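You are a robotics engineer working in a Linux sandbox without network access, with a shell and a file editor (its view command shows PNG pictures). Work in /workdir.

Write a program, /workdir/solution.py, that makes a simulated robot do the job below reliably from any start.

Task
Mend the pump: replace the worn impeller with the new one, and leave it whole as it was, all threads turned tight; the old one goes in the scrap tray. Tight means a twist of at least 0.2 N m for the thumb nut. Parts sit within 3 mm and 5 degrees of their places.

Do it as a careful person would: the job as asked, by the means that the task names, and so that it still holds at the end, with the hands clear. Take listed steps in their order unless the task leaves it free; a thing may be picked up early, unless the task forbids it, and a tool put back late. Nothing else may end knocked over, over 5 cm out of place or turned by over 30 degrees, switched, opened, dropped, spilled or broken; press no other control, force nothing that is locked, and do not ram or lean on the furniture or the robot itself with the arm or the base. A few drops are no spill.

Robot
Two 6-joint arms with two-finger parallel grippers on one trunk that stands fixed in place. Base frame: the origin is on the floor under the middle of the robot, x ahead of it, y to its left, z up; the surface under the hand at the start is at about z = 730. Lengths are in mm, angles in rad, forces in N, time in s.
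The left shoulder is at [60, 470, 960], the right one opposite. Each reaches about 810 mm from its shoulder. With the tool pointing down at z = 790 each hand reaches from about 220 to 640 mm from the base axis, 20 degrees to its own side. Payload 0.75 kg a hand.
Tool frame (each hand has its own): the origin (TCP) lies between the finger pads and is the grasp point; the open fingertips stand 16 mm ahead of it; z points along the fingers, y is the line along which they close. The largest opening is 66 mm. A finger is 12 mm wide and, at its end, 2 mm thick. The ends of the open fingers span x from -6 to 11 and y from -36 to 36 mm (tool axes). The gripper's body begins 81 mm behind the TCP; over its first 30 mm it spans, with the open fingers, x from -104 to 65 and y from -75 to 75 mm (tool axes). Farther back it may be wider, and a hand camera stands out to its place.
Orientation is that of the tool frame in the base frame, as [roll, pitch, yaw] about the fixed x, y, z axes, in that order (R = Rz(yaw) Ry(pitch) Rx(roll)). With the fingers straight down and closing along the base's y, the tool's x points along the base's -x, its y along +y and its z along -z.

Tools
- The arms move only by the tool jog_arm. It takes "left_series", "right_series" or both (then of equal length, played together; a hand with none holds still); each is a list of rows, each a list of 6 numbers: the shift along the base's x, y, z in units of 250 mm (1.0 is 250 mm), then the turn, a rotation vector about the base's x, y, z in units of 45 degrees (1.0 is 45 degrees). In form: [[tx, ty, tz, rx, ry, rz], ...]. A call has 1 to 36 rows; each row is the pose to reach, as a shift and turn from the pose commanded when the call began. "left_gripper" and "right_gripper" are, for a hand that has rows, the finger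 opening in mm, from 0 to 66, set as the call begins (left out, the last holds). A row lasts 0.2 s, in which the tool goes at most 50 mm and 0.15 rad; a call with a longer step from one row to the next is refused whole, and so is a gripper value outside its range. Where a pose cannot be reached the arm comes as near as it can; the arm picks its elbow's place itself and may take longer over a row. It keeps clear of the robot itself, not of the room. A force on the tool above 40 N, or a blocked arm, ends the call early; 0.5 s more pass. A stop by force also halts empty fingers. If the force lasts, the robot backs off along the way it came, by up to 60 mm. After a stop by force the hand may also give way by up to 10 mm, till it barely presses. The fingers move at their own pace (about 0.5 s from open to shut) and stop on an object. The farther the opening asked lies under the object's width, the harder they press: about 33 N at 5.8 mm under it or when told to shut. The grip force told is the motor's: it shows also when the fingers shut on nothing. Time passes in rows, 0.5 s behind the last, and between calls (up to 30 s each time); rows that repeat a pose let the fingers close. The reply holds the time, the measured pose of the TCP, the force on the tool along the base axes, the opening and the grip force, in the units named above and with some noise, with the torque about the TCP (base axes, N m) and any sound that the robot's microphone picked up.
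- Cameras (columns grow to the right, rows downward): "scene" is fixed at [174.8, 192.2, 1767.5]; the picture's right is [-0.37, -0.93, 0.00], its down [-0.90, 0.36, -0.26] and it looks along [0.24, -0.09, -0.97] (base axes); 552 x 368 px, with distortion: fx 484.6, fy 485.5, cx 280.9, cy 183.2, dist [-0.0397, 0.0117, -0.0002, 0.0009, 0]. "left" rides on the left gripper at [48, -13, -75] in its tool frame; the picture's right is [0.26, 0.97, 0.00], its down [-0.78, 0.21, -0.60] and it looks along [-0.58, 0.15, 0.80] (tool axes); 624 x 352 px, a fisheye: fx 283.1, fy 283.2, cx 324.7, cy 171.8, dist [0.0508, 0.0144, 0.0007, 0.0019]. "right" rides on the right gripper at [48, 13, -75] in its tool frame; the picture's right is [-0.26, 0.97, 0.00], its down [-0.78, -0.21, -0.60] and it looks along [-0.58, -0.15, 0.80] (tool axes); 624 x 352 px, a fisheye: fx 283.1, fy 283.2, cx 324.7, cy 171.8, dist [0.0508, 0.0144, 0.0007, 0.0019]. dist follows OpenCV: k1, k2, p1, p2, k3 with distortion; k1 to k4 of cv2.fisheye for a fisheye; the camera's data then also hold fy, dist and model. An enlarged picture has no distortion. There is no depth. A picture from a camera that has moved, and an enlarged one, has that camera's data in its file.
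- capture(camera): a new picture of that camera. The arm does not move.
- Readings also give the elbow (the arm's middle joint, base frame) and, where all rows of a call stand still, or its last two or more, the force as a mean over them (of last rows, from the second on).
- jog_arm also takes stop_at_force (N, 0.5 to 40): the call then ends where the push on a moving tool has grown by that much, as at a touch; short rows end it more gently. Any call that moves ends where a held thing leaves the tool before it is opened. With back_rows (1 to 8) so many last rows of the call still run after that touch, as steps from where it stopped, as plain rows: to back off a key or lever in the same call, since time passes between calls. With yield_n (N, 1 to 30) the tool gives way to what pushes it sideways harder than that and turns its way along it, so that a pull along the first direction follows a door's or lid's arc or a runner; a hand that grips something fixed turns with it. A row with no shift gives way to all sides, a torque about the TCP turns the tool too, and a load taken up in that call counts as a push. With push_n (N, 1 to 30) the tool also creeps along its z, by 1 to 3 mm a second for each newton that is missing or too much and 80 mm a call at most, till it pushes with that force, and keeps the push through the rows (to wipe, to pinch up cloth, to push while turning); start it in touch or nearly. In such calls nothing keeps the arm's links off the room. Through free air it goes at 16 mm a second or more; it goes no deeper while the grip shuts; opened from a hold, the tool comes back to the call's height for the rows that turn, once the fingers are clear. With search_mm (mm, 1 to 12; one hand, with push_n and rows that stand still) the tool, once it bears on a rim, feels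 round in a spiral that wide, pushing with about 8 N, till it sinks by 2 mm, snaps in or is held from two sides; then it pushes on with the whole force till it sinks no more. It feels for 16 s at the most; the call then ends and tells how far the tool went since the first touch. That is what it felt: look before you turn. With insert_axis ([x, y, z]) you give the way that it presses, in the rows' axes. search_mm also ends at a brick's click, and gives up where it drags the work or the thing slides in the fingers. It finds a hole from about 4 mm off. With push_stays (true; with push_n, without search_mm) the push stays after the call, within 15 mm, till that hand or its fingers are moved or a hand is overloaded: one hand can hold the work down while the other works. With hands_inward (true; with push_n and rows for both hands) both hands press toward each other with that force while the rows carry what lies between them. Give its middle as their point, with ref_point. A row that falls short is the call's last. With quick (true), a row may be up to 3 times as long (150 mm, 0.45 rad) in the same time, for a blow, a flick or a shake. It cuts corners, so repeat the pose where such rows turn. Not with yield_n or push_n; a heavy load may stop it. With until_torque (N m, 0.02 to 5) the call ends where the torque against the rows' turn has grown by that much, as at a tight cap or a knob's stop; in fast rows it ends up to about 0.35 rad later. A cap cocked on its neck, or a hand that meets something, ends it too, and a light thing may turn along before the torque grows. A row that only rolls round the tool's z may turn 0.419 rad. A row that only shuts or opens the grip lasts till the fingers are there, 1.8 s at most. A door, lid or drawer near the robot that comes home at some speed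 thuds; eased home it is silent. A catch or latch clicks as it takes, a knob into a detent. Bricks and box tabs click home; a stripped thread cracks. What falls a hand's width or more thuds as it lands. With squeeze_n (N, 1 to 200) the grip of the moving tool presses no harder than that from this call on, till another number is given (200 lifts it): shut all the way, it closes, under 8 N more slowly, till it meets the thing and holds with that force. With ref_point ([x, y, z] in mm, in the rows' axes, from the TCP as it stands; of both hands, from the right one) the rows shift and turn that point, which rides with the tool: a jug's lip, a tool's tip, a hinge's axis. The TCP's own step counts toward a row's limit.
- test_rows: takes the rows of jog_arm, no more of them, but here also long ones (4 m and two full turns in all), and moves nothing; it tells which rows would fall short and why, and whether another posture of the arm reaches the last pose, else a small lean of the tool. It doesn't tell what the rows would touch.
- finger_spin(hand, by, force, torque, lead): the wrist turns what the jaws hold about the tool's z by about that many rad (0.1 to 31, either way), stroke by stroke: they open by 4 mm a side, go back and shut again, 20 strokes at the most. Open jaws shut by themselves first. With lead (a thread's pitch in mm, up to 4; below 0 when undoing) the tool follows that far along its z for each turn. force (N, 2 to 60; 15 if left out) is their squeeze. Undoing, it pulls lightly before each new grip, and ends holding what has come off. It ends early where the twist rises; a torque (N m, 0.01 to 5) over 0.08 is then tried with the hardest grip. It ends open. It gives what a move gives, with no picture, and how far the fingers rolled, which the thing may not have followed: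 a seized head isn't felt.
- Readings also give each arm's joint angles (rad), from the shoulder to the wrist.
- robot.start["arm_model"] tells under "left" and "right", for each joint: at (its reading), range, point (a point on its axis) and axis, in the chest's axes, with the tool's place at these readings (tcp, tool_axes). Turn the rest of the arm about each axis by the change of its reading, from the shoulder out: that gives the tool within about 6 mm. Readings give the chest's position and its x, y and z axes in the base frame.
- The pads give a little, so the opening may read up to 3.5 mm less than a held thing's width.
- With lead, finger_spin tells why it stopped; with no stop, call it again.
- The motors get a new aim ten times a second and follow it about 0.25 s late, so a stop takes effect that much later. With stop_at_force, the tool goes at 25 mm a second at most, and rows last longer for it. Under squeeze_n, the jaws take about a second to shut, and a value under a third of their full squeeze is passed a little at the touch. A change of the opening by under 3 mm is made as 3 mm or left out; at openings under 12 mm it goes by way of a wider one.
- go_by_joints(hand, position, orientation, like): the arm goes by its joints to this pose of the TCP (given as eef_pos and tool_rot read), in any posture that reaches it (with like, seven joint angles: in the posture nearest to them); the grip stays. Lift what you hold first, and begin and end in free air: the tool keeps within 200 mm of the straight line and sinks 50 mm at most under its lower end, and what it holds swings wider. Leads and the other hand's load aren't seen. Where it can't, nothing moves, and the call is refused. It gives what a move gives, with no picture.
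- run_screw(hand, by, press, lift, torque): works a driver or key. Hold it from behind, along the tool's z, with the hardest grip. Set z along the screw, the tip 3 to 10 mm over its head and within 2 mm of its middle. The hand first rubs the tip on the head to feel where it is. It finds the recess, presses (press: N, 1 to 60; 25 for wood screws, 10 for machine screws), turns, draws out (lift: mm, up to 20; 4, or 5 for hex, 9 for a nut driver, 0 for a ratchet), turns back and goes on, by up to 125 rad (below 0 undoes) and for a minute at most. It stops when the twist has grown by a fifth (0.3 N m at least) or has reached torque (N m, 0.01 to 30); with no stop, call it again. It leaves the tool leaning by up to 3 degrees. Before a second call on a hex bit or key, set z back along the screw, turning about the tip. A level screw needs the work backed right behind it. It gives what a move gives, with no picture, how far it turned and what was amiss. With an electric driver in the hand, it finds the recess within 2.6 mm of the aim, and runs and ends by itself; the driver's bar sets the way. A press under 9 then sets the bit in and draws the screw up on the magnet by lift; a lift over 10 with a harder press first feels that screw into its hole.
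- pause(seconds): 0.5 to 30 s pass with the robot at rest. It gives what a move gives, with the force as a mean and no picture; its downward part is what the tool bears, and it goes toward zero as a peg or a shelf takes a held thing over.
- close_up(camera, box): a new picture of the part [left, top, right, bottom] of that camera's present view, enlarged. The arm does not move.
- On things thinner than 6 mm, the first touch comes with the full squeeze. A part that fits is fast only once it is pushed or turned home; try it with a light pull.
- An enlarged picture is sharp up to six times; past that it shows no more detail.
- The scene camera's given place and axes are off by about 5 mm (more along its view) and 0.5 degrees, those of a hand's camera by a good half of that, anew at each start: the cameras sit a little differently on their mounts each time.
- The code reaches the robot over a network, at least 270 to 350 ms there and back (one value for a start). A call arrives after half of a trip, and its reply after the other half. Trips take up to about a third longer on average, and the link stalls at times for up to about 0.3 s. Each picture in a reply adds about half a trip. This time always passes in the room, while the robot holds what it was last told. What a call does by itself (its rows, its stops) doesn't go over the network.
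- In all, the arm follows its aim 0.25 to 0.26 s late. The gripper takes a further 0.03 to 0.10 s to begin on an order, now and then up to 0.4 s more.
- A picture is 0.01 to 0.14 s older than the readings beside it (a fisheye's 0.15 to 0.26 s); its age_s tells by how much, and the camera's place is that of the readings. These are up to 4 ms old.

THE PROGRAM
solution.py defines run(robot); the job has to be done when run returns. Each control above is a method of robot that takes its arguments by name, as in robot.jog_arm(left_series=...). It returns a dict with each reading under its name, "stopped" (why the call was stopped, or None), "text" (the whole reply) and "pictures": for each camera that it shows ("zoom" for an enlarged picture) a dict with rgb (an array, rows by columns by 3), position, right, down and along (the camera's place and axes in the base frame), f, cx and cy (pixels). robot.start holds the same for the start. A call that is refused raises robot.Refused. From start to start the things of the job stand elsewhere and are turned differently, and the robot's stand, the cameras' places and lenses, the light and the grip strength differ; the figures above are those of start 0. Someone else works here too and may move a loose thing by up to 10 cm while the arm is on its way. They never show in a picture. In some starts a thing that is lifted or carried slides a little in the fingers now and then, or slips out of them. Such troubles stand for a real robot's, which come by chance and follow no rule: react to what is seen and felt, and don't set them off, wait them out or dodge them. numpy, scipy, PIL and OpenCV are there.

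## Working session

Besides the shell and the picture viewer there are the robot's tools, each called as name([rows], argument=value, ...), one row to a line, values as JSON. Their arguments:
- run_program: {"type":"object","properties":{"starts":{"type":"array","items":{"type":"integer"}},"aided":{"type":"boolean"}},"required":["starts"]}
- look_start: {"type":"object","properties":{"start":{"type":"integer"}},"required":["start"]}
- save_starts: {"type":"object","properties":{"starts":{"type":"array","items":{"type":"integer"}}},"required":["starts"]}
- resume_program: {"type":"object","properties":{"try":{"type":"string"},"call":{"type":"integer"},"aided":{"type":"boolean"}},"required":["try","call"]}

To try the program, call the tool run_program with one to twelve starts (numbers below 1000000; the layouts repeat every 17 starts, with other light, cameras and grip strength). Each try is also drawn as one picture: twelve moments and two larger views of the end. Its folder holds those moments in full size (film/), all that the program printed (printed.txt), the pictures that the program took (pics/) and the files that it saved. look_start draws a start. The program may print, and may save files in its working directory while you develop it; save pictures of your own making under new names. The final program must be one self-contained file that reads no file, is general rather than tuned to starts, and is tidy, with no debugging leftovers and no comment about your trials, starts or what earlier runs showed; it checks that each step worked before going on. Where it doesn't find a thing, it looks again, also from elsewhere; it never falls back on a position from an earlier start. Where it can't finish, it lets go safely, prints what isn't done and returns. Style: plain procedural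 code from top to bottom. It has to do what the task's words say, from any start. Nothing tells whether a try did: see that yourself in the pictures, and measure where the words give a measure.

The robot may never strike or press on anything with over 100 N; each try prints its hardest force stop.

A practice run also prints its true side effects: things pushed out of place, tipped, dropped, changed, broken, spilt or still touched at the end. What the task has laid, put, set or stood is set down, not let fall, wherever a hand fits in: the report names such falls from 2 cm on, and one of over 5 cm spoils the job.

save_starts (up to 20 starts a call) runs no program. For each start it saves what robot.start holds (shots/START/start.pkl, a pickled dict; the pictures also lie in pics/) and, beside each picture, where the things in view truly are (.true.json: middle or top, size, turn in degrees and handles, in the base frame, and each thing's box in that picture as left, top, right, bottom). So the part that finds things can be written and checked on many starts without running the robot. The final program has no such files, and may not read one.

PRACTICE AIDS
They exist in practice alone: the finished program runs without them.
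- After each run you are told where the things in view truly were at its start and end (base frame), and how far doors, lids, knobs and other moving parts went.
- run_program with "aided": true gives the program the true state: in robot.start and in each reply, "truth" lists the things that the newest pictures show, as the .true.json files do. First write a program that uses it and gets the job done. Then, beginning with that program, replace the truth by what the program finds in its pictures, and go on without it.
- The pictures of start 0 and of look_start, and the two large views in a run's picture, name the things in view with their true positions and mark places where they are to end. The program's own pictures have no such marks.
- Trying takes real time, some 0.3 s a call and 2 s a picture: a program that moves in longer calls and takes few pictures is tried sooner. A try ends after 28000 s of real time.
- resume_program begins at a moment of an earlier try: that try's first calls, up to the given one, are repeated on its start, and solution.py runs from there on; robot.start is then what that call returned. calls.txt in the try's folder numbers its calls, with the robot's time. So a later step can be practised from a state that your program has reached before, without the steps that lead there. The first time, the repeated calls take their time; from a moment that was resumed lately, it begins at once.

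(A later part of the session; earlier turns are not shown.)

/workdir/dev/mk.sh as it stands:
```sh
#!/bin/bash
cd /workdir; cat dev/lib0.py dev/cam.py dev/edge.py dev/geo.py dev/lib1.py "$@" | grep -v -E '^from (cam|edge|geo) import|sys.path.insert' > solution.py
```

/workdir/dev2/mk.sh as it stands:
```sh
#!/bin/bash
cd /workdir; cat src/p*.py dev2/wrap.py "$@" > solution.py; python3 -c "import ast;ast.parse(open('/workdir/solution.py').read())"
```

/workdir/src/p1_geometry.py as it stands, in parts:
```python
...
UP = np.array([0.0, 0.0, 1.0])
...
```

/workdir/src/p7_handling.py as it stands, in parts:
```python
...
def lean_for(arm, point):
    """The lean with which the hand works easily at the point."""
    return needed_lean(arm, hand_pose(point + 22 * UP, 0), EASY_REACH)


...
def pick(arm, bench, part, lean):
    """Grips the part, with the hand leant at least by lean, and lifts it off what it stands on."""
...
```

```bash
    part.pose = upright([*part.pose[:2, 3], (goal @ arm.grasp)[2, 3]], heading_of(part.pose))
    release(arm, min(part.width + 13, 66))


def putting_pose(arm, bench, position):
    """The tool's pose at which the held part stands at the position."""
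    part = arm.held
    if part.headings > 1:
        return upright(position, heading_of(bench.pump.pose)) @ inverse(arm.grasp)
    hand = grip_pose(arm, bench, part, upright(position), np.arcsin(-arm.grasp[0, 2]))
    return upright(position, heading_of(hand @ arm.grasp)) @ inverse(arm.grasp)


def free_spot(bench, part, wish, arms):
    """A place on the board, near the wished one in the pump's frame, that is clear and in reach of the arms."""
    grid = np.stack(np.meshgrid(np.arange(-175 + part.radius, 136 - part.radius, 5.0), np.arange(-310, 311, 5.0), [0]), -1)
    spots = carried(bench.pump.pose, grid.reshape(-1, 3))
    foot = top_points(Record(solids=part.solids, pose=upright([0, 0, 0], heading_of(bench.pump.pose))))
    obstacles = cKDTree(np.vstack([top_points(other) for other in others(bench, part)])[:, :2])
    room = obstacles.query(spots[:, None, :2] + foot[ConvexHull(foot[:, :2]).vertices, :2])[0].min(1)
    cost = (length(spots - carried(bench.pump.pose, [*wish, 0])) + 20 * np.clip(30 - room, 0, None)
            + 20 * np.clip(145 - length(spots - bench.pump.pose[:3, 3]), 0, None))
    for other in others(bench, part):
        cost += 1000 * (length(spots - other.pose[:3, 3]) < other.radius)
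    for arm in arms:
        cost += 10 * np.clip(length((spots - arm.points[1] - arm.shift)[:, :2]) - EASY_REACH + 15, 0, None)
    return spots[cost.argmin()]


def park(arm, bench, part, wish, arms):
    """Takes the part and stands it on a free place of the board."""
    if not arm.held:
        pick(arm, bench, part, 0)
    goal = putting_pose(arm, bench, free_spot(bench, part, wish, arms))
    travel(arm, bench, raised(goal, 30))
    check_grasp(arm, bench)
    set_down(arm, goal)
    if not sight(arm, bench, part):
        print("the %s was not seen where it was put down" % part.name)


def scrap(arm, bench):
    """Lays the worn impeller in the middle of the tray."""
    if not arm.held:
        pick(arm, bench, bench.worn, lean_for(arm, carried(bench.tray.pose, 25 * UP)))
    set_down(arm, approach(arm, bench, bench.tray, lambda: putting_pose(arm, bench, carried(bench.tray.pose, 4 * UP)), 60))
    if not sight(arm, bench, bench.worn):
        print("the worn impeller was not seen in the tray")


# ---------------------------------------------------------------- fitting parts

def seating_pose(arm, bench):
    """The tool's pose at which the held part is on its seat."""
    part = arm.held
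    seat = bench.pump.pose @ part.seat
    if part.headings == 1:
        hand = hand_pose(seat[:3, 3], bearing(arm, seat[:3, 3]), np.arcsin(-arm.grasp[0, 2]))
        seat = upright(seat[:3, 3], heading_of(hand @ arm.grasp))
    return seat @ inverse(arm.grasp)


def feel_for_hole(arm, goal, radius, twist):
    """Slides the part, which bears on a rim, round a widening spiral about the goal."""
    path = []
    for share in np.linspace(0.15, 1, 27):
        angle = 5 * np.pi * share
        path.append(joints_for(arm, nudged(goal, [*circle(radius * share, 1, angle)[0], 0, 0, 0, twist * np.sin(1.7 * angle)]), arm.joints))
    follow(arm, path)


def insert(arm, bench):
    """Lowers the held part over its shaft or studs down to its seat."""
    part = arm.held
    depth = part.entry - part.seat[2, 3]
    approach(arm, bench, bench.pump, lambda: seating_pose(arm, bench), depth + 14)
    check_grasp(arm, bench)
    goal = seating_pose(arm, bench)
    move(arm, raised(goal, depth + 4), 4)
    settle(arm, raised(goal, depth + 4), 0.35)
    move(arm, raised(goal, depth - 5), 1.5, free=False)
    for radius in (2.0, 3.5, None):
        if tool_pose(arm)[2, 3] < goal[2, 3] + depth - 2.5:
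            break
        if radius is None:
            raise RuntimeError("the %s did not go on" % part.name)
        feel_for_hole(arm, raised(goal, depth - 5), radius, 0.012 * (part.headings > 1))
    goal[:2, 3] = tool_pose(arm)[:2, 3]
    for height in (*np.arange(depth - 14, 2, -10), -2.5):
        move(arm, raised(goal, height), 2.5, free=False)
        if tool_pose(arm)[2, 3] > goal[2, 3] + max(height + 2, 0) + 2.5:
            raise RuntimeError("the %s stuck on its way down" % part.name)


def install(arm, bench, part):
    if not arm.held:
        pick(arm, bench, part, lean_for(arm, carried(bench.pump.pose @ part.seat, (part.pinch + 10) * UP)))
    insert(arm, bench)
    part.seated = True
    release(arm, min(part.width + 9, 66))
    put_pump(bench, bench.pump.pose)
    sight(arm, bench, bench.pump)


# ---------------------------------------------------------------- thumb nuts

NUT_OPEN, NUT_LIGHT = 32, 22


def reach_nut(arm, bench, nut):
    """Puts the open fingers round the nut, so that they cover its rim from its seat to the top of its thread."""
    def grip():
        point = carried(bench.pump.pose, [*nut.seat[:2, 3], 118.5])
        return pinch_pose(point, bearing(arm, point), lean_for(arm, point))

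    goal = approach(arm, bench, nut, grip, HOVER, 66)
    move(arm, raised(goal, 22), 20, NUT_OPEN)
    move(arm, goal, 6)
    settle(arm, goal)
    return goal


def stroke(arm, way, opening):
    """Turns the hand back with open fingers, grips, and turns the nut; way is 1 to undo and -1 to tighten."""
    roll(arm, -way * ROLL_LIMIT, NUT_OPEN, 2)
    roll(arm, way * ROLL_LIMIT, opening, 3)


def undo(arm, bench, nut):
    goal = reach_nut(arm, bench, nut)
    for count in range(8):
        stroke(arm, 1, NUT_LIGHT if count else 0)
    roll(arm, joints_for(arm, goal)[5], NUT_OPEN, 2)
    nut.seat[2, 3] += THREAD_LENGTH
    put_pump(bench, bench.pump.pose)
    move(arm, raised(goal, 22), 8, free=False)


def tighten(arm, bench, nut):
    goal = reach_nut(arm, bench, nut)
    for count in range(9):
        stroke(arm, -1, NUT_LIGHT)
    roll(arm, joints_for(arm, goal)[5], NUT_OPEN, 2)
    nut.seat[2, 3] -= THREAD_LENGTH
    put_pump(bench, bench.pump.pose)
    move(arm, raised(goal, 22), 8, free=False)


EOF
sed -i 's/from scipy.spatial import ConvexHull/from scipy.spatial import ConvexHull, cKDTree/' src/p1_geometry.py
cat > dev2/wrap.py <<'EOF'


# ================================================================ DEV ONLY
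import pickle, time, traceback, os, copy
np.set_printoptions(precision=2, suppress=True, linewidth=170)
LOG, FITS = [], []
DEV = Record(n=0, t=0, fits=0, draw=False, last=None, bench=None)
D6 = np.array([1, 1, 1, 57.3, 57.3, 57.3])


class Proxy:
    def __init__(s, robot):
        s.r = robot; s.start = robot.start; s.Refused = robot.Refused
        s.note('start', {}, robot.start)
    def note(s, name, kw, r):
        DEV.t = r.get('t', DEV.t); DEV.last = r
        d = {k: v for k, v in r.items() if k not in ('pictures',)}
        d['pictures'] = {c: {k: v for k, v in p.items() if k != 'rgb'} for c, p in r.get('pictures', {}).items()}
        for p in r.get('pictures', {}).values(): p['n'] = DEV.n
        LOG.append(dict(n=DEV.n, name=name, kw=kw, r=d))
        if r.get('stopped'): say('STOP', r['stopped'])
        for line in r.get('text', '').split('\n'):
            if name != 'start' and any(w in line for w in ('sound', 'reach', 'heard', 'slip', 'slid', 'left the')): say('TEXT', line)
    def __getattr__(s, name):
        if name.startswith('__'): raise AttributeError(name)
        f = getattr(s.r, name)
        def g(**kw):
            r = f(**kw); DEV.n += 1; s.note(name, kw, r); return r
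        return g


def say(*a):
    with open('dev.txt', 'a') as f: print('[%d %.0fs]' % (DEV.n, DEV.t), *a, file=f)


def tr(name):
    name = name.split()[-1] if 'impeller' not in name else name
    return [(*t['centre'], t['yaw'], t['tilt']) for t in DEV.last.get('truth', []) if 'centre' in t and t['name'].endswith(name)]


def p6(T):
    return '(%.1f %.1f %.1f | h %.1f tilt %.1f %.1f)' % (*T[:3, 3], np.degrees(heading_of(T) if T[2, 2] > 0 else np.arctan2(-T[1, 0], -T[0, 0])), *np.degrees(T[:2, 2]))


_make_view = make_view
def make_view(picture, *a, **k):
    v = _make_view(picture, *a, **k); v.n = picture.get('n', 0); return v


_fit = fit
def fit(view, thing, others, spread, reach=12, find_edges=visible_edges):
    r = _fit(view, thing, others, spread, reach, find_edges); DEV.fits += 1
    name = getattr(thing, 'name', 'fingers')
    say('  fit', DEV.fits, name, 'share %.2f n %d' % (r.share, r.count), p6(r.pose), 'moved', difference(r.pose, thing.pose) * D6, tr(name) or '')
    b = DEV.bench
    if b is not None and name != 'fingers':
        FITS.append(dict(k=DEV.fits, n=view.n, name=name, pose=thing.pose.copy(), spread=spread, reach=reach, view=view.pose.copy(), result=r, truth=tr(name),
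                         fingers=[(f.pose.copy()) for f in view.hiding if f.name == 'fingers'], widths=(b.left.width, b.right.width), held=[a.held and a.held.name for a in (b.left, b.right)],
                         state={t.name: (None if t.pose is None else t.pose.copy(), t.seated, getattr(t, 'seat', np.eye(4)).copy()) for t in [b.pump, b.tray, *b.parts]}))
    return r


def _st(arm): return 'F %s T %s w %.1f %.0f' % (arm.force, arm.torque, arm.width, arm.squeeze)
_move, _settle, _roll, _feel, _setf, _cal, _mb = move, settle, roll, feel_for_hole, set_fingers, calibrate, make_bench
def make_bench(robot):
    DEV.bench = _mb(robot); return DEV.bench
def move(arm, goal, *a, **k):
    r = _move(arm, goal, *a, **k)
    say('    move', arm.side, p6(goal), 'off', -difference(goal, tool_pose(arm)) * D6, _st(arm))
    return r
def settle(arm, goal, *a, **k):
    n = DEV.n; r = _settle(arm, goal, *a, **k)
    say('    settle', DEV.n - n, 'off', -difference(goal, tool_pose(arm)) * D6, 'trim', arm.trim * 1e3)
    return r
def roll(arm, end, opening, pause):
    r = _roll(arm, end, opening, pause); say('    roll %.3f at %.3f' % (end, arm.joints[5]), opening, tool_pose(arm)[:3, 3] - DEV.bench.pump.pose[:3, 3], _st(arm)); return r
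def feel_for_hole(arm, goal, *a):
    r = _feel(arm, goal, *a); say('    FEEL', a, 'off', -difference(goal, tool_pose(arm)) * D6, _st(arm)); return r
def set_fingers(arm, opening, *a):
    r = _setf(arm, opening, *a); say('    fingers', opening, _st(arm)); return r
def calibrate(arm, bench):
    _cal(arm, bench); say('calib', arm.side, np.degrees(arm.offsets), arm.shift, difference(arm.mount, arm.given_mount) * D6)


def _traced(name):
    f = globals()[name]
    def g(*a, **k):
        say(name.upper(), *[getattr(x, 'name', None) or x.side for x in a if hasattr(x, 'name') or hasattr(x, 'side')])
        try: return f(*a, **k)
        except RuntimeError as e:
            if not hasattr(e, 'told'): say('TROUBLE in', name, e); e.told = 1
            raise
    globals()[name] = g
for _n in ('pick', 'park', 'scrap', 'insert', 'install', 'undo', 'tighten', 'search', 'set_down', 'check_grasp', 'find_from_afar', 'rest', 'recover'):
    if _n in globals(): _traced(_n)


def checkpoint(tag, bench):
    keep = bench.robot
    for a in (bench, bench.left, bench.right): a.robot = None
    pickle.dump((DEV.n, bench), open('state_%s.pkl' % tag, 'wb'))
    for a in (bench, bench.left, bench.right): a.robot = keep
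    say('CHECKPOINT', tag, 'call', DEV.n)


def restore(path, robot):
    DEV.n, bench = pickle.load(open(path, 'rb'))
    for a in (bench, bench.left, bench.right): a.robot = robot
    DEV.bench = bench
    return bench


def dev_main(main):
    def run(robot):
        try: main(Proxy(robot))
        except Exception:
            say(traceback.format_exc()); print(traceback.format_exc()[-400:])
        finally: pickle.dump(LOG, open('log.pkl', 'wb')); pickle.dump(FITS, open('fits.pkl', 'wb'))
    return run
EOF
cat > dev2/x7.py <<'EOF'

def main(robot):
    bench = make_bench(robot); left, right = bench.left, bench.right
    for arm in (right, left): anchor(arm); rest(arm)
    for thing in (assembly(bench), bench.tray, bench.new):
        if not find_from_afar(bench, thing): raise RuntimeError('no ' + thing.name)
    calibrate(left, bench); checkpoint('cal', bench)
    for nut, wish in zip(bench.nuts, [(-70, 180), (0, 180)]):
        undo(left, bench, nut); park(left, bench, nut, wish, [left])
    checkpoint('nuts', bench)
    for part, wish in ((bench.strainer, (-80, 305)), (bench.cover, (50, 305)), (bench.cap, (70, 180))):
        park(left, bench, part, wish, [left])
    checkpoint('open', bench)
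    def easy(thing): return lean_for(left, carried(thing.pose, 20 * UP)) == 0
    if easy(bench.tray): scrap(left, bench)
    else:
        park(left, bench, bench.worn, (-130, -100), [left, right]); rest(left)
        calibrate(right, bench); scrap(right, bench)
    if not easy(bench.new):
        if not right.calibrated: rest(left); calibrate(right, bench)
        park(right, bench, bench.new, (-130, -100), [left, right])
    if right.calibrated: rest(right)
    checkpoint('swapped', bench)
    for part in (bench.new, bench.cap, bench.cover, bench.strainer):
        install(left, bench, part)
    checkpoint('closed', bench)
    for nut in bench.nuts:
        install(left, bench, nut); checkpoint(nut.name.split()[0], bench); tighten(left, bench, nut)
    rest(left)
run = dev_main(main)
EOF
dev2/mk.sh dev2/x7.py
cat > dev2/t7.py <<'EOF'
exec(open('/workdir/dev2/off.py').read())
import time
class R:
    def __init__(s,k): s.start=pickle.load(open('shots/%d/start.pkl'%k,'rb'))
for k in (0,3,2):
    b=make_bench(R(k)); T={t['name']:t for t in (lambda d:d if isinstance(d,list) else d['things'])(json.load(open('shots/%d/pics/000_scene.true.json'%k))) if 'centre' in t}
    put_pump(b,upright([*T['pump cover']['centre'][:2],742])); b.tray.pose=upright([*T['scrap tray']['centre'][:2],742],np.radians(T['scrap tray']['yaw'])); b.new.pose=upright([*T['new impeller']['centre'][:2],742])
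    t=time.time()
    for part,wish,arms in [(b.nuts[0],(-70,180),[b.left]),(b.nuts[1],(0,180),[b.left]),(b.strainer,(-80,305),[b.left]),(b.cover,(50,305),[b.left]),(b.cap,(70,180),[b.left]),(b.worn,(-130,-100),[b.left,b.right])]:
        s=free_spot(b,part,wish,arms); part.seated=False; part.pose=upright(s)
        g=[grip_pose(a,b,part,part.pose,0) for a in arms]; ob=np.vstack([top_points(o) for o in others(b,part)])
        print(k,part.name,s-b.pump.pose[:3,3],s,[(round(np.degrees(np.arctan2(-x[1,0],-x[0,0])-bearing(a,s))),round(clearance(x,part.width+14,ob)),lean_for(a,s+20*UP)) for x,a in zip(g,arms)],round(time.time()-t,1))
    print([ (p[:3,3].round(),round(np.degrees(needed_lean(b.right,p,603)))) for p in stations(b.right,b)[:4]])
EOF
python3 dev2/t7.py
```

```text
0 right thumb nut [-70. 180.   0.] [359. 410. 742.] [(11, 26, np.float64(0.0))] 0.0
0 left thumb nut [  0. 180.   0.] [429. 410. 742.] [(0, 24, np.float64(0.0))] 0.1
0 strainer [-82. 305.   0.] [347. 535. 742.] [(0, 59, np.float64(0.0))] 0.1
0 cover [ 52. 305.   0.] [481. 535. 742.] [(0, 53, np.float64(0.0))] 0.2
0 hub cap [ 72. 180.   0.] [501. 410. 742.] [(0, 16, np.float64(0.0))] 0.2
0 worn impeller [-131. -135.    0.] [298.  95. 742.] [(0, 40, np.float64(0.0)), (-23, 21, np.float64(0.12))] 0.3
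[(array([298., -19., 992.]), 0), (array([321.,  26., 942.]), 0), (array([321.,  26., 942.]), 0), (array([275., -63., 932.]), 0)]
3 right thumb nut [-70. 180.   0.] [409. 310. 742.] [(23, 24, np.float64(0.0))] 0.0
3 left thumb nut [  0. 180.   0.] [479. 310. 742.] [(0, 16, np.float64(0.0))] 0.1
3 strainer [-82. 305.   0.] [397. 435. 742.] [(0, 65, np.float64(0.0))] 0.1
3 cover [ 52. 305.   0.] [531. 435. 742.] [(0, 55, np.float64(0.0))] 0.2
3 hub cap [ 72. 180.   0.] [551. 310. 742.] [(-11, 16, np.float64(0.0))] 0.2
3 worn impeller [-131. -120.    0.] [348.  10. 742.] [(0, 31, np.float64(0.0)), (-23, 17, np.float64(0.0))] 0.3
[(array([352., -52., 992.]), 0), (array([381., -11., 942.]), 0), (array([381., -11., 942.]), 0), (array([323., -93., 932.]), 0)]
2 right thumb nut [-70. 180.   0.] [459. 310. 742.] [(23, 28, np.float64(0.0))] 0.0
2 left thumb nut [  0. 180.   0.] [529. 310. 742.] [(0, 18, np.float64(0.0))] 0.1
2 strainer [-82. 305.   0.] [447. 435. 742.] [(0, 64, np.float64(0.0))] 0.1
2 cover [ 52. 305.   0.] [581. 435. 742.] [(0, 55, np.float64(0.0))] 0.2
2 hub cap [ 72. 180.   0.] [601. 310. 742.] [(-11, 15, np.float64(0.0))] 0.2
2 worn impeller [-131. -125.    0.] [398.   5. 742.] [(0, 42, np.float64(0.0)), (-11, 15, np.float64(0.0))] 0.3
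[(array([374., -68., 992.]), 0), (array([405., -29., 942.]), 0), (array([405., -29., 942.]), 0), (array([ 343., -108.,  932.]), 0)]
```

```bash
cd /workdir && python3 - <<'EOF'
p='/workdir/src/p7_handling.py'; s=open(p).read()
s=s.replace('''    if not arm.held:
        pick(arm, bench, part, 0)
    goal = putting_pose(arm, bench, free_spot(bench, part, wish, arms))
''','''    spot = free_spot(bench, part, wish, arms)
    if not arm.held:
        pick(arm, bench, part, lean_for(arm, spot + part.pinch * UP))
    goal = putting_pose(arm, bench, spot)
''')
open(p,'w').write(s)
EOF
dev2/mk.sh dev2/x7.py
```

```text
(no output)
```

run_program(starts=[0,1,2,3], aided=true)

```text
start 0: the program ran to its end; ended at 862 s after 378 calls; force stops 0; side effects: pump cover is still touched; picture: runs/015_start0/film.png
truly, at the start (base frame, mm): new impeller middle [466.0, 67.0, 753.0], turned -152.0 degrees; pump cover middle [429.0, 230.0, 852.0], turned -90.0 degrees; inlet strainer middle [429.0, 230.0, 863.0], turned -90.0 degrees; thumb nut middle [429.0, 296.0, 858.0], turned -90.0 degrees; thumb nut middle [429.0, 164.0, 858.0], turned -90.0 degrees; scrap tray top [339.0, -40.0, 746.0], turned -90.0 degrees; scrap tray middle [339.0, -40.0, 754.0], turned -90.0 degrees; coolant pump middle [436.0, 230.0, 802.0], turned -90.0 degrees; pump board middle [409.0, 230.0, 742.0], turned -90.0 degrees
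truly, at the end (base frame, mm): new impeller middle [429.0, 229.0, 831.0], turned 171.0 degrees; pump cover middle [323.0, 599.0, 997.0], turned -75.0 degrees; inlet strainer middle [349.0, 536.0, 759.0], turned -90.0 degrees; hub cap middle [429.0, 230.0, 850.0], turned -90.0 degrees; thumb nut middle [430.0, 411.0, 750.0], turned 9.0 degrees; thumb nut middle [362.0, 410.0, 750.0], turned 34.0 degrees; worn impeller middle [340.0, -41.0, 757.0], turned -126.0 degrees; scrap tray top [339.0, -41.0, 746.0], turned -90.0 degrees; coolant pump middle [436.0, 229.0, 802.0], turned -90.0 degrees
k)
                ~^^^^^^^^^
  File "solution.py", line 1083, in insert
    approach(arm, bench, bench.pump, lambda: seating_pose(arm, bench), depth + 14)
    ~~~~~~~~^^^^^^^^^^^^^^^^^^^^^^^^^^^^^^^^^^^^^^^^^^^^^^^^^^^^^^^^^^^^^^^^^^^^^^
  File "solution.py", line 953, in approach
    raise RuntimeError("the %s could not be approached" % thing.name)
RuntimeError: the pump could not be approached

start 1: the program ran to its end; ended at 887 s after 394 calls; force stops 0; side effects: pump cover is still touched; picture: runs/015_start1/film.png
truly, at the start (base frame, mm): new impeller middle [470.0, -142.0, 753.0], turned 120.0 degrees; pump cover middle [429.0, 130.0, 852.0], turned -90.0 degrees; inlet strainer middle [429.0, 130.0, 863.0], turned -90.0 degrees; thumb nut middle [429.0, 196.0, 858.0], turned -90.0 degrees; thumb nut middle [429.0, 64.0, 858.0], turned -90.0 degrees; scrap tray top [339.0, -140.0, 746.0], turned -90.0 degrees; scrap tray middle [339.0, -140.0, 754.0], turned -90.0 degrees; coolant pump middle [436.0, 130.0, 802.0], turned -90.0 degrees; pump board middle [409.0, 130.0, 742.0], turned -90.0 degrees
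truly, at the end (base frame, mm): new impeller middle [429.0, 130.0, 831.0], turned -159.0 degrees; pump cover middle [324.0, 592.0, 993.0], turned -58.0 degrees; inlet strainer middle [349.0, 435.0, 759.0], turned -90.0 degrees; hub cap middle [429.0, 130.0, 850.0], turned -90.0 degrees; thumb nut middle [431.0, 309.0, 750.0], turned 17.0 degrees; thumb nut middle [358.0, 309.0, 750.0], turned 40.0 degrees; worn impeller middle [341.0, -138.0, 757.0], turned -105.0 degrees; scrap tray top [339.0, -140.0, 746.0], turned -90.0 degrees
k)
                ~^^^^^^^^^
  File "solution.py", line 1083, in insert
    approach(arm, bench, bench.pump, lambda: seating_pose(arm, bench), depth + 14)
    ~~~~~~~~^^^^^^^^^^^^^^^^^^^^^^^^^^^^^^^^^^^^^^^^^^^^^^^^^^^^^^^^^^^^^^^^^^^^^^
  File "solution.py", line 953, in approach
    raise RuntimeError("the %s could not be approached" % thing.name)
RuntimeError: the pump could not be approached

start 2: the program ran to its end; ended at 298 s after 118 calls; force stops 0; side effects: none; picture: runs/015_start2/film.png
truly, at the start (base frame, mm): new impeller middle [617.0, -195.0, 753.0], turned 136.0 degrees; pump cover middle [529.0, 130.0, 852.0], turned -90.0 degrees; inlet strainer middle [529.0, 130.0, 863.0], turned -90.0 degrees; thumb nut middle [529.0, 196.0, 858.0], turned -90.0 degrees; thumb nut middle [529.0, 64.0, 858.0], turned -90.0 degrees; scrap tray top [439.0, -140.0, 746.0], turned -90.0 degrees; scrap tray middle [439.0, -140.0, 754.0], turned -90.0 degrees; coolant pump middle [536.0, 130.0, 802.0], turned -90.0 degrees; pump board middle [509.0, 130.0, 742.0], turned -90.0 degrees
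truly, at the end (base frame, mm): new impeller middle [617.0, -195.0, 753.0], turned 136.0 degrees; pump cover middle [528.0, 131.0, 852.0], turned -90.0 degrees; inlet strainer middle [447.0, 440.0, 759.0], turned -79.0 degrees; hub cap middle [528.0, 131.0, 849.0], turned -90.0 degrees; thumb nut middle [532.0, 312.0, 750.0], turned -5.0 degrees; thumb nut middle [463.0, 311.0, 750.0], turned 17.0 degrees; scrap tray top [439.0, -140.0, 746.0], turned -90.0 degrees; coolant pump middle [535.0, 131.0, 802.0], turned -90.0 degrees; pump board middle [509.0, 130.0, 742.0], turned -90.0 degrees
"solution.py", line 620, in play
    send(arm, changes, aims[-1], opening)
    ~~~~^^^^^^^^^^^^^^^^^^^^^^^^^^^^^^^^^
  File "solution.py", line 611, in send
    raise RuntimeError("the %s arm fell short: %s" % (arm.side, reply["stopped"] or "out of reach"))
RuntimeError: the left arm fell short: stopped in row 8 (left hand): the held thing left the tool; the commanded pose is now the measured one

start 3: the program ran to its end; ended at 21 s after 11 calls; force stops 0; side effects: none; picture: runs/015_start3/film.png
truly, at the start (base frame, mm): new impeller middle [624.0, -146.0, 752.0], turned -8.0 degrees; pump cover middle [479.0, 130.0, 852.0], turned -90.0 degrees; inlet strainer middle [479.0, 130.0, 863.0], turned -90.0 degrees; thumb nut middle [479.0, 196.0, 858.0], turned -90.0 degrees; thumb nut middle [479.0, 64.0, 858.0], turned -90.0 degrees; scrap tray top [480.0, -37.0, 746.0], turned 93.0 degrees; coolant pump middle [486.0, 130.0, 802.0], turned -90.0 degrees; scrap tray middle [480.0, -37.0, 754.0], turned 93.0 degrees; pump board middle [459.0, 130.0, 742.0], turned -90.0 degrees
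truly, at the end (base frame, mm): new impeller middle [624.0, -146.0, 752.0], turned -8.0 degrees; pump cover middle [479.0, 130.0, 852.0], turned -90.0 degrees; inlet strainer middle [479.0, 130.0, 863.0], turned -90.0 degrees; thumb nut middle [479.0, 196.0, 858.0], turned -90.0 degrees; thumb nut middle [479.0, 64.0, 858.0], turned -90.0 degrees; scrap tray top [480.0, -37.0, 746.0], turned 93.0 degrees
Traceback (most recent call last):
  File "solution.py", line 1270, in run
    try: main(Proxy(robot))
         ~~~~^^^^^^^^^^^^^^
  File "solution.py", line 1280, in main
    if not find_from_afar(bench, thing): raise RuntimeError('no ' + thing.name)
                                         ^^^^^^^^^^^^^^^^^^^^^^^^^^^^^^^^^^^^^^
RuntimeError: no new impeller
```

```bash
cd /workdir; grep -v "  move\|  roll" runs/015_start1/dev.txt | cut -c1-190 | sed -n '1,175p' | sed 's/moved //; s/share //'
```

```text
[1 1s] REST right
[3 7s] REST left
[4 12s] FIND_FROM_AFAR pump
[6 12s]   fit 1 pump 0.77 n 645 (438.4 138.5 744.1 | h 0.2 tilt -0.4 -0.0) [ 3.03  2.79  2.1   0.04 -0.41  0.23] 
[6 12s]   fit 2 pump 0.77 n 646 (438.4 138.5 744.2 | h 0.2 tilt -0.4 -0.0) [ 3.01  2.78  2.15  0.07 -0.41 -7.22] 
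[6 12s]   fit 3 pump 0.77 n 649 (438.4 138.5 744.2 | h 0.2 tilt -0.4 -0.0) [ 3.01  2.77  2.17  0.01 -0.41  7.67] 
[6 12s]   fit 4 pump 0.23 n 196 (438.0 138.5 743.6 | h 90.3 tilt -0.1 -0.0) [ 2.64  2.82  1.57  0.01 -0.11  0.26] 
[6 12s] FIND_FROM_AFAR scrap tray
[8 12s]   fit 5 scrap tray 0.58 n 134 (348.4 -132.5 744.7 | h 90.1 tilt 0.0 0.0) [-6.61 -0.38  2.67 -0.03  0.04  0.14] 
[8 12s]   fit 6 scrap tray 0.62 n 163 (348.3 -132.5 744.8 | h 90.2 tilt 0.0 0.0) [-6.66 -0.31  2.83 -0.    0.05 -7.28] 
[8 12s]   fit 7 scrap tray 0.59 n 137 (348.4 -132.5 744.7 | h 90.1 tilt 0.0 0.0) [-6.61 -0.38  2.67 -0.03  0.04  7.59] 
[8 12s]   fit 8 scrap tray 0.36 n 94 (345.5 -129.1 741.4 | h -177.7 tilt 0.0 -0.0) [-9.49  3.08 -0.59  0.01  0.01  2.27] 
[8 12s] FIND_FROM_AFAR new impeller
[10 12s]   fit 9 new impeller 0.80 n 135 (481.0 -134.1 743.9 | h 2.3 tilt -0.0 -0.0) [-2.41 -1.85  1.92  0.01 -0.05  2.3 ] [(470.0, -142.0, 753.0, 120.0, 0)]
[12 24s]   fit 10 pump 0.75 n 542 (438.2 133.3 739.5 | h 0.6 tilt -1.8 -1.1) [-0.21 -5.19 -2.47  1.09 -1.78  0.42] [(436.0, 130.0, 802.0, -90.0, 0)]
[12 24s]   fit 11 pump 0.75 n 542 (438.2 133.3 739.5 | h 0.6 tilt -1.8 -1.1) [-0.21 -5.19 -2.47  1.09 -1.78  0.42] [(436.0, 130.0, 802.0, -90.0, 0)]
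[12 24s]   fit 12 pump 0.75 n 546 (438.1 133.3 739.6 | h 0.6 tilt -1.8 -1.1) [ 6.79  2.23 -2.    2.04 -2.77  1.38] [(436.0, 130.0, 802.0, -90.0, 0)]
[14 30s]   fit 13 pump 0.80 n 343 (435.7 135.1 741.6 | h 0.3 tilt -0.2 0.8) [-2.71 -3.35 -0.37 -0.76 -0.19  0.05] [(436.0, 130.0, 802.0, -90.0, 0)]
[16 37s]   fit 14 pump 0.78 n 364 (438.7 138.0 741.6 | h 0.2 tilt 0.3 0.0) [ 0.34 -0.49 -0.41 -0.04  0.31 -0.05] [(436.0, 130.0, 802.0, -90.0, 0)]
[18 43s]   fit 15 pump 0.80 n 607 (438.9 139.3 742.4 | h 0.3 tilt -0.1 -0.1) [ 0.54  0.82  0.36  0.05 -0.09  0.12] [(436.0, 130.0, 802.0, -90.0, 0)]
[18 43s]   fit 16 fingers 1.00 n 72 (0.9 2.2 2.7 | h 0.0 tilt 0.1 -0.1) [0.85 2.21 2.66 0.08 0.08 0.04] 
[18 43s]   fit 17 fingers 1.00 n 72 (0.9 2.2 2.6 | h 0.0 tilt 0.1 -0.1) [0.86 2.21 5.61 0.08 0.07 0.04] 
[18 43s]   fit 18 fingers 1.00 n 72 (0.8 2.2 2.7 | h 0.0 tilt 0.1 -0.1) [ 0.85  2.21 -0.35  0.08  0.08  0.03] 
[18 43s]   fit 19 fingers 0.76 n 55 (3.0 -0.7 -4.6 | h -0.6 tilt 0.0 -0.2) [ 2.98 -0.69  1.36  0.24  0.02 -0.57] 
[18 43s]   fit 20 fingers 1.00 n 72 (0.8 2.2 2.7 | h 0.0 tilt 0.1 -0.1) [ 0.85  2.21 -3.33  0.07  0.08  0.03] 
[18 43s] calib left [-0.94 -0.45  0.3   2.06  1.27 -1.78] [13.34  8.58 -0.81] [-0.83 -2.27 -2.54 -0.06 -0.39 -0.05]
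[18 43s] CHECKPOINT cal call 18
[18 43s] UNDO left right thumb nut
[21 50s]   fit 21 pump 0.76 n 272 (438.2 138.6 742.6 | h 0.4 tilt 0.0 0.0) [-0.19  0.09  0.57 -0.03  0.    0.13] [(436.0, 130.0, 802.0, -90.0, 0)]
[25 57s]     settle 2 off [-0.21  0.35 -0.72  0.18  0.18  0.05] trim [-0.61 -0.61 -0.48  1.12  1.3  -0.62]
[43 132s] PARK left right thumb nut
[43 132s] PICK left right thumb nut
[45 134s]   fit 22 pump 0.85 n 291 (437.8 138.3 742.5 | h 0.4 tilt 0.0 0.0) [-0.41 -0.33 -0.1  -0.04  0.03  0.01] [(436.0, 130.0, 802.0, -90.0, 0)]
[51 144s]     settle 4 off [ 0.25  0.47  0.58  0.25  0.26 -0.07] trim [ 0.63 -4.27  7.12  1.02 -6.1   0.31]
[52 146s]     fingers 0 F [ 3.3 -4.   1.5] T [ 0.15  0.07 -0.01] w 24.2 33
[52 146s] CHECK_GRASP left
[53 146s]   fit 23 right thumb nut 0.50 n 28 (438.7 72.6 856.7 | h 0.4 tilt -0.0 -0.0) [ 0.06  0.16  0.54 -0.02  0.05  0.  ] [(429.0, 196.0, 858.0, -90.0, 0), (429.0, 63.0, 864.0
[57 157s] CHECK_GRASP left
[58 157s]   fit 24 right thumb nut 0.40 n 22 (365.4 317.2 773.9 | h 42.9 tilt 0.1 0.1) [-0.49  0.13  0.92  0.04 -0.04  0.  ] [(429.0, 196.0, 858.0, -90.0, 0), (357.0, 309.0, 781.
[58 157s] SET_DOWN left
[61 164s]     fingers 39 F [ 0.3 -0.4  0.2] T [0.05 0.11 0.01] w 39.3 0
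[64 168s]   fit 25 right thumb nut 0.58 n 52 (366.9 317.7 744.0 | h 42.6 tilt 0.0 0.0) [-0.03  0.06  1.4  -0.01  0.   -0.  ] [(429.0, 196.0, 858.0, -90.0, 0), (358.0, 309.0, 750.
[64 168s] UNDO left left thumb nut
[68 176s]   fit 26 pump 0.72 n 223 (438.3 138.8 742.9 | h 0.0 tilt -0.0 -0.1) [ 0.53  0.52  0.43  0.06 -0.   -0.32] [(436.0, 130.0, 802.0, -90.0, 0)]
[73 185s]     settle 3 off [-0.18  0.22  0.07  0.29  0.23  0.03] trim [ 0.22 -2.69  5.58  2.05 -8.49  0.33]
[91 259s] PARK left left thumb nut
[91 259s] PICK left left thumb nut
[93 261s]   fit 27 pump 0.65 n 197 (438.0 138.6 743.1 | h -0.1 tilt 0.0 -0.0) [-0.3  -0.15  0.23  0.01  0.01 -0.11] [(436.0, 130.0, 802.0, -90.0, 0)]
[98 270s]     settle 3 off [ 0.44  0.32  0.25  0.28  0.37 -0.16] trim [  0.36  -4.43   8.2    1.4  -12.34   2.3 ]
[99 272s]     fingers 0 F [-1.2  0.9  0. ] T [-0.06 -0.13 -0.03] w 25.0 33
[99 272s] CHECK_GRASP left
[100 272s]   fit 28 left thumb nut 0.43 n 24 (438.2 204.7 857.6 | h -0.0 tilt -0.1 -0.0) [-0.18  0.29  0.44  0.03  0.    0.  ] [(429.0, 196.0, 864.0, -8.0, 0), (358.0, 309.0, 750
[104 281s] CHECK_GRASP left
[105 281s]   fit 29 left thumb nut 0.39 n 22 (438.2 318.0 772.7 | h 24.8 tilt 0.1 -0.0) [-0.19  0.16  0.32  0.   -0.05 -0.  ] [(430.0, 309.0, 780.0, 17.0, 0), (358.0, 309.0, 750.
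[105 281s] SET_DOWN left
[108 287s]     fingers 39 F [ 0.7 -0.1  0. ] T [0.01 0.11 0.06] w 39.0 0
[111 291s]   fit 30 left thumb nut 0.55 n 49 (439.5 318.0 744.7 | h 24.8 tilt 0.0 0.0) [-0.35  0.1   1.84 -0.    0.    0.02] [(431.0, 309.0, 750.0, 17.0, 0), (358.0, 309.0, 750.0
[111 291s] CHECKPOINT nuts call 111
[111 291s] PARK left strainer
[111 291s] PICK left strainer
[114 298s]   fit 31 pump 0.83 n 315 (438.4 138.0 742.1 | h 0.3 tilt -0.0 0.0) [ 0.44 -0.59 -1.03 -0.01 -0.    0.4 ] [(436.0, 130.0, 802.0, -90.0, 0)]
[117 304s]     settle 1 off [ 0.17 -0.17  0.05  0.29  0.23 -0.02] trim [  0.06  -5.2   11.27   0.94 -16.31   0.81]
[118 306s]     fingers 0 F [ 2.3 -1.3  1. ] T [0.03 0.12 0.05] w 51.2 33
[118 306s] CHECK_GRASP left
[119 306s]   fit 32 strainer 0.82 n 199 (439.1 138.0 846.6 | h 0.2 tilt -0.2 0.1) [ 0.01 -0.09  1.01 -0.21 -0.03 -0.06] [(430.0, 129.0, 863.0, -90.0, 0)]
[123 318s] CHECK_GRASP left
[124 318s]   fit 33 strainer 0.82 n 211 (356.8 444.3 774.4 | h 0.5 tilt -0.2 -0.2) [-0.06 -0.06  0.9  -0.13  0.12 -0.01] [(348.0, 436.0, 791.0, -90.0, 0)]
[124 318s] SET_DOWN left
[128 326s]     fingers 66 F [-1.  -0.4  0. ] T [-0.02 -0.1  -0.05] w 66.0 0
[131 330s]   fit 34 strainer 0.87 n 249 (357.5 444.1 742.7 | h 0.7 tilt 0.0 0.0) [-0.53 -0.35 -0.43 -0.    0.01  0.02] [(349.0, 435.0, 759.0, -90.0, 0)]
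[131 330s] PARK left cover
[131 330s] PICK left cover
[135 339s]   fit 35 pump 0.85 n 201 (438.4 138.2 742.0 | h 0.3 tilt -0.0 0.0) [-0.03  0.15 -0.13 -0.01 -0.01 -0.05] [(436.0, 130.0, 802.0, -90.0, 0)]
[139 346s]     settle 2 off [ 0.18  0.31  1.06 -0.18 -0.07 -0.25] trim [ -0.37  -5.23  12.78   4.39 -17.69  -2.31]
[140 348s]     fingers 0 F [-0.2  0.  -0.5] T [ 0.04 -0.1   0.  ] w 42.1 33
[140 348s] CHECK_GRASP left
[141 348s]   fit 36 cover 0.87 n 98 (439.2 137.9 839.9 | h 0.3 tilt -0.2 -0.1) [ 0.41 -0.08  0.04  0.03 -0.15  0.11] [(429.0, 129.0, 852.0, -90.0, 0)]
[145 360s] CHECK_GRASP left
[146 360s]   fit 37 cover 0.71 n 99 (488.6 443.7 772.6 | h 0.6 tilt -0.5 -0.1) [ 0.33 -0.07  0.05 -0.22 -0.18  0.02] [(480.0, 434.0, 784.0, -90.0, 0)]
[146 360s] SET_DOWN left
[149 366s]     fingers 57 F [1.5 0.2 0.9] T [-0.01  0.08 -0.03] w 57.2 0
[152 370s]   fit 38 cover 0.90 n 140 (489.6 443.4 743.0 | h 0.7 tilt -0.0 0.0) [-0.03 -0.46  0.95 -0.   -0.01  0.2 ] [(481.0, 434.0, 754.0, -90.0, 0)]
[152 370s] PARK left hub cap
[152 370s] PICK left hub cap
[156 379s]   fit 39 pump 0.76 n 280 (438.4 138.2 742.1 | h 0.4 tilt 0.0 -0.0) [0.01 0.02 0.11 0.01 0.02 0.15] [(436.0, 130.0, 802.0, -90.0, 0)]
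[159 385s]     settle 1 off [-0.   -0.25  0.54  0.24  0.57  0.03] trim [  0.46  -5.16  10.34   4.65 -15.82  -2.9 ]
[160 387s]     fingers 0 F [-2.7  2.3  0.1] T [-0.08 -0.17 -0.01] w 16.9 33
[160 387s] CHECK_GRASP left
[161 387s]   fit 40 hub cap 1.00 n 33 (439.1 138.3 842.1 | h 0.4 tilt -0.4 0.2) [ 0.41  0.22  0.04 -0.2  -0.34 -0.  ] [(429.0, 130.0, 849.0, -90.0, 0)]
[162 390s] TEXT heard: pop
[165 397s] CHECK_GRASP left
[166 397s]   fit 41 hub cap 0.55 n 18 (509.9 318.2 771.9 | h 12.0 tilt -0.3 -0.0) [ 0.25  0.29  0.03 -0.09 -0.07 -0.  ] [(500.0, 309.0, 778.0, -78.0, 0)]
[166 397s] SET_DOWN left
[169 403s]     fingers 31 F [ 0.3 -1.3 -0.1] T [0.03 0.07 0.  ] w 30.9 0
[172 407s]   fit 42 hub cap 0.70 n 50 (510.8 318.3 742.7 | h 11.8 tilt -0.0 0.0) [ 0.05  0.69  0.77 -0.   -0.   -0.  ] [(501.0, 308.0, 749.0, -79.0, 0)]
[172 407s] CHECKPOINT open call 172
[172 407s] PARK left worn impeller
[172 407s] PICK left worn impeller
[176 415s]   fit 43 pump 0.69 n 228 (438.4 138.2 741.7 | h 0.5 tilt 0.0 0.0) [ 0.02  0.02 -0.37 -0.    0.02  0.04] [(436.0, 130.0, 802.0, -90.0, 0)]
[179 421s]     settle 1 off [ 0.37 -0.13  0.71  0.27  0.39 -0.03] trim [ -1.22  -5.92  13.75   4.31 -17.54  -2.63]
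[180 423s]     fingers 0 F [-1.9  3.3  0.1] T [-0.11 -0.1  -0.03] w 19.5 33
[180 423s] CHECK_GRASP left
[181 423s]   fit 44 worn impeller 0.69 n 59 (438.4 138.6 820.1 | h 0.5 tilt -0.1 0.0) [-0.04  0.15  0.44 -0.03 -0.07 -0.  ] [(429.0, 130.0, 831.0, -90.0, 0)]
[185 434s] CHECK_GRASP left
[186 434s]   fit 45 worn impeller 0.90 n 88 (308.7 17.9 772.1 | h -19.5 tilt -0.1 -0.1) [0.07 0.13 0.35 0.01 0.09 0.  ] [(299.0, 9.0, 784.0, -110.0, 0)]
[186 434s] SET_DOWN left
[190 441s]     fingers 33 F [-1.7  3.8 -0.3] T [-0.11 -0.06  0.02] w 33.3 0
[193 445s]   fit 46 worn impeller 0.86 n 130 (309.7 15.9 741.4 | h -17.5 tilt 0.0 -0.0) [ 0.46  0.03 -0.72  0.01  0.01  2.09] [(300.0, 7.0, 753.0, -110.0, 0)]
[193 445s] REST left
[197 458s]   fit 47 pump 0.71 n 227 (428.3 129.6 737.5 | h 0.3 tilt 0.3 0.4) [-10.16  -8.67  -4.25  -0.4    0.29  -0.15] [(436.0, 130.0, 802.0, -90.0, 0)]
[197 458s]   fit 48 pump 0.71 n 227 (428.3 129.6 737.5 | h 0.3 tilt 0.3 0.4) [-10.16  -8.67  -4.25  -0.4    0.29  -0.15] [(436.0, 130.0, 802.0, -90.0, 0)]
[197 458s]   fit 49 pump 0.71 n 225 (428.3 129.6 737.4 | h 0.3 tilt 0.3 0.4) [ 0.74 -1.95  6.36  1.25 -1.23  3.79] [(436.0, 130.0, 802.0, -90.0, 0)]
[197 458s]   fit 50 pump 0.71 n 226 (428.3 129.6 737.4 | h 0.3 tilt 0.3 0.4) [ 5.9   7.4  -4.26 -0.38  0.32  4.45] [(436.0, 130.0, 802.0, -90.0, 0)]
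[197 458s]   fit 51 pump 0.71 n 225 (428.3 129.6 737.4 | h 0.3 tilt 0.3 0.4) [ 0.73 -1.93  6.32  1.18 -1.3  -0.78] [(436.0, 130.0, 802.0, -90.0, 0)]
[197 458s]   fit 52 pump 0.71 n 226 (428.3 129.6 737.5 | h 0.3 tilt 0.3 0.4) [ 5.9   7.4  -4.25 -0.4   0.29 -0.14] [(436.0, 130.0, 802.0, -90.0, 0)]
[197 458s]   fit 53 pump 0.71 n 225 (428.3 129.6 737.4 | h 0.3 tilt 0.3 0.4) [ 0.72 -1.93  6.36  1.11 -1.38 -5.35] [(436.0, 130.0, 802.0, -90.0, 0)]
[197 458s]   fit 54 pump 0.71 n 227 (428.3 129.5 737.5 | h 0.3 tilt 0.3 0.4) [ 5.9   7.39 -4.25 -0.41  0.27 -4.74] [(436.0, 130.0, 802.0, -90.0, 0)]
[199 463s]   fit 55 pump 0.78 n 249 (437.7 137.7 741.6 | h 0.5 tilt 0.1 -0.2) [-0.7  -0.49 -0.12  0.18  0.1   0.02] [(436.0, 130.0, 802.0, -90.0, 0)]
[201 468s]   fit 56 pump 0.77 n 178 (438.2 138.0 741.1 | h 0.5 tilt 0.3 -0.1) [-0.28 -0.2  -0.62  0.14  0.27  0.05] [(436.0, 130.0, 802.0, -90.0, 0)]
[203 472s]   fit 57 pump 0.68 n 236 (442.1 139.3 741.6 | h -0.0 tilt -0.2 -0.2) [ 3.62  1.09 -0.13  0.16 -0.17 -0.49] [(436.0, 130.0, 802.0, -90.0, 0)]
[203 472s]   fit 58 pump 0.68 n 236 (442.1 139.3 741.6 | h -0.0 tilt -0.2 -0.2) [ 3.62  1.09 -0.13  0.16 -0.17 -0.49] [(436.0, 130.0, 802.0, -90.0, 0)]
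[203 472s]   fit 59 pump 0.69 n 238 (442.0 139.2 741.6 | h -0.0 tilt -0.2 -0.2) [-0.98  6.16  2.46  0.67 -0.16  5.04] [(436.0, 130.0, 802.0, -90.0, 0)]
[203 472s]   fit 60 pump 0.69 n 239 (442.0 139.2 741.6 | h -0.0 tilt -0.2 -0.1) [ 3.6  11.68 -0.08  0.13 -0.19  4.08] [(436.0, 130.0, 802.0, -90.0, 0)]
[203 472s]   fit 61 pump 0.69 n 240 (442.1 139.2 741.6 | h -0.1 tilt -0.2 -0.1) [-0.97  6.08  2.49  0.64 -0.19  0.4 ] [(436.0, 130.0, 802.0, -90.0, 0)]
[203 472s]   fit 62 pump 0.68 n 236 (442.1 139.3 741.6 | h -0.0 tilt -0.2 -0.2) [ 3.64 11.78 -0.11  0.16 -0.19 -0.51] [(436.0, 130.0, 802.0, -90.0, 0)]
[203 472s]   fit 63 pump 0.69 n 239 (442.0 139.3 741.6 | h 0.0 tilt -0.2 -0.2) [-0.99  6.17  2.46  0.69 -0.18 -4.12] [(436.0, 130.0, 802.0, -90.0, 0)]
[203 472s]   fit 64 pump 0.68 n 237 (442.0 139.2 741.6 | h -0.0 tilt -0.2 -0.2) [ 3.6  11.72 -0.1   0.17 -0.15 -5.08] [(436.0, 130.0, 802.0, -90.0, 0)]
[203 472s]   fit 65 fingers 1.00 n 72 (-1.4 0.7 1.7 | h -0.2 tilt -0.0 -0.1) [-1.44  0.69  1.73  0.12 -0.01 -0.15] 
[203 472s]   fit 66 fingers 1.00 n 72 (-1.4 0.7 1.7 | h -0.2 tilt -0.0 -0.1) [-1.44  0.69  4.71  0.11 -0.01 -0.16] 
[203 472s]   fit 67 fingers 1.00 n 72 (-1.4 0.7 1.8 | h -0.2 tilt -0.0 -0.1) [-1.44  0.69 -1.25  0.12 -0.   -0.15] 
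[203 472s]   fit 68 fingers 0.74 n 53 (1.0 3.8 -5.8 | h 0.5 tilt 0.1 0.3) [ 1.01  3.79  0.23 -0.29  0.09  0.53] 
[203 472s]   fit 69 fingers 1.00 n 72 (-1.5 0.7 1.8 | h -0.1 tilt -0.0 -0.1) [-1.45  0.69 -4.23  0.12 -0.01 -0.15] 
[203 472s] calib right [ 0.76  0.06  0.57 -0.75 -0.88  0.75] [13.19  6.5   4.18] [ 1.35 -0.74 -1.78 -0.15 -0.15  0.16]
[203 472s] SCRAP right
[203 472s] PICK right worn impeller
[206 480s]   fit 70 worn impeller 0.90 n 137 (309.3 13.7 741.2 | h -17.5 tilt -0.0 0.0) [-0.45 -2.26 -0.13 -0.03 -0.01  0.01] [(300.0, 7.0, 753.0, -110.0, 0)]
[211 492s]     settle 3 off [ 0.27  0.    0.06 -0.16 -0.04  0.01] trim [-0.48 -0.47 -0.88  1.5   1.09 -1.49]
[212 493s]     fingers 0 F [ 0.9  1.4 -0.2] T [-0.16  0.05  0.  ] w 18.7 33
[212 493s] CHECK_GRASP right
[213 493s]   fit 71 worn impeller 0.91 n 92 (309.4 13.3 741.7 | h -17.5 tilt -0.0 -0.1) [ 0.15  0.06  0.57  0.24 -0.01  0.  ] [(300.0, 7.0, 753.0, -110.0, 0)]
[218 504s]   fit 72 scrap tray 0.53 n 44 (349.1 -133.6 742.1 | h -89.7 tilt -0.0 0.0) [ 0.79 -1.18  0.12 -0.   -0.    0.17] [(339.0, -140.0, 754.0, -90.0, 0)]
[218 504s] SET_DOWN right
[221 511s]     fingers 33 F [-0.9 -1.1 -0.5] T [ 0.15 -0.09 -0.01] w 33.0 0
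[224 515s]   fit 73 worn impeller 0.75 n 118 (351.3 -131.3 745.3 | h -7.9 tilt -0.0 -0.0) [ 0.77  0.53 -0.87  0.01 -0.01 -0.  ] [(341.0, -138.0, 757.0, -105.0, 0)]
[224 515s] PARK right new impeller
[224 515s] PICK right new impeller
[226 519s]   fit 74 new impeller 0.82 n 121 (480.4 -133.8 742.7 | h 2.3 tilt 0.0 0.0) [-0.63  0.31  0.71 -0.01  0.01  0.01] [(470.0, -142.0, 753.0, 120.0, 0)]
[232 530s]     settle 4 off [ 0.95  0.41  1.53  0.19 -0.32 -0.15] trim [ 0.23 -0.71  4.04  1.3  -2.39 -2.59]
[233 532s]     fingers 0 F [-0.6  0.4 -0.1] T [-0.02 -0.06 -0.01] w 19.2 33
[233 532s] CHECK_GRASP right
[234 532s]   fit 75 new impeller 0.67 n 69 (480.6 -134.3 742.9 | h 2.4 tilt 0.0 0.0) [-0.1  -0.06  0.21  0.11 -0.01 -0.  ] [(470.0, -142.0, 753.0, 120.0, 0)]
[238 543s] CHECK_GRASP right
[239 543s]   fit 76 new impeller 0.65 n 67 (307.8 17.2 769.4 | h 61.8 tilt 0.1 0.1) [-0.01 -0.09  0.24  0.07  0.09 -0.  ] [(298.0, 11.0, 781.0, 180.0, 0)]
[239 543s] SET_DOWN right
[242 548s]     fingers 33 F [-1.4 -1.1  0. ] T [ 0.04  0.02 -0.02] w 33.3 0
[245 553s]   fit 77 new impeller 0.71 n 102 (308.9 18.5 742.5 | h 62.0 tilt -0.0 0.0) [ 0.49  0.3   0.75 -0.01 -0.    0.  ] [(299.0, 12.0, 753.0, 180.0, 0)]
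[245 553s] REST right
[247 561s] CHECKPOINT swapped call 247
[247 561s] INSTALL left new impeller
[247 561s] PICK left new impeller
[250 570s]   fit 78 new impeller 0.72 n 92 (309.2 20.7 741.9 | h 61.4 tilt 0.0 -0.0) [ 0.27  2.25 -0.56  0.    0.01 -0.54] [(299.0, 12.0, 753.0, 180.0, 0)]
[253 576s]     settle 1 off [-0.3   0.39 -0.42 -0.21 -0.08  0.13] trim [ -0.76  -7.17  15.32   2.98 -19.41  -1.96]
[254 578s]     fingers 0 F [ 1.7 -3.7  0.6] T [0.16 0.05 0.01] w 18.2 33
[254 578s] CHECK_GRASP left
[255 578s]   fit 79 new impeller 0.75 n 71 (309.4 20.8 741.4 | h 61.4 tilt -0.0 -0.2) [-0.01  0.09 -0.27  0.14  0.1   0.  ] [(299.0, 12.0, 753.0, -179.0, 0)]
[256 580s] INSERT left
[260 587s]   fit 80 pump 0.51 n 54 (438.1 138.3 741.9 | h 0.8 tilt 0.0 0.0) [-0.35  0.04  0.19 -0.    0.01  0.3 ] [(436.0, 130.0, 802.0, -90.0, 0)]
[260 587s] CHECK_GRASP left
[261 587s]   fit 81 new impeller 0.62 n 55 (440.1 137.6 863.0 | h 81.1 tilt -0.2 -0.0) [ 0.43 -0.14 -1.02 -0.06 -0.09 -0.  ] [(431.0, 129.0, 875.0, -159.0, 0)]
[266 596s]     settle 4 off [ 0.2  -0.3  -0.48  0.15  0.11  0.1 ] trim [ -0.24 -10.51  16.07   3.56 -17.91  -2.11]
[271 607s]     fingers 29 F [-1.7  2.5  0. ] T [-0.02 -0.01 -0.02] w 29.1 0
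[274 611s]   fit 82 pump 0.63 n 206 (438.4 138.2 742.1 | h 0.6 tilt 0.0 -0.0) [ 0.35 -0.02  0.22  0.    0.02 -0.17] [(436.0, 130.0, 802.0, -90.0, 0)]
[274 611s] INSTALL left hub cap
[274 611s] PICK left hub cap
[278 619s]   fit 83 hub cap 0.72 n 51 (510.9 317.9 742.7 | h 11.8 tilt 0.0 0.0) [ 0.08 -0.45 -0.01 -0.    0.    0.  ] [(501.0, 308.0, 749.0, -79.0, 0)]
```

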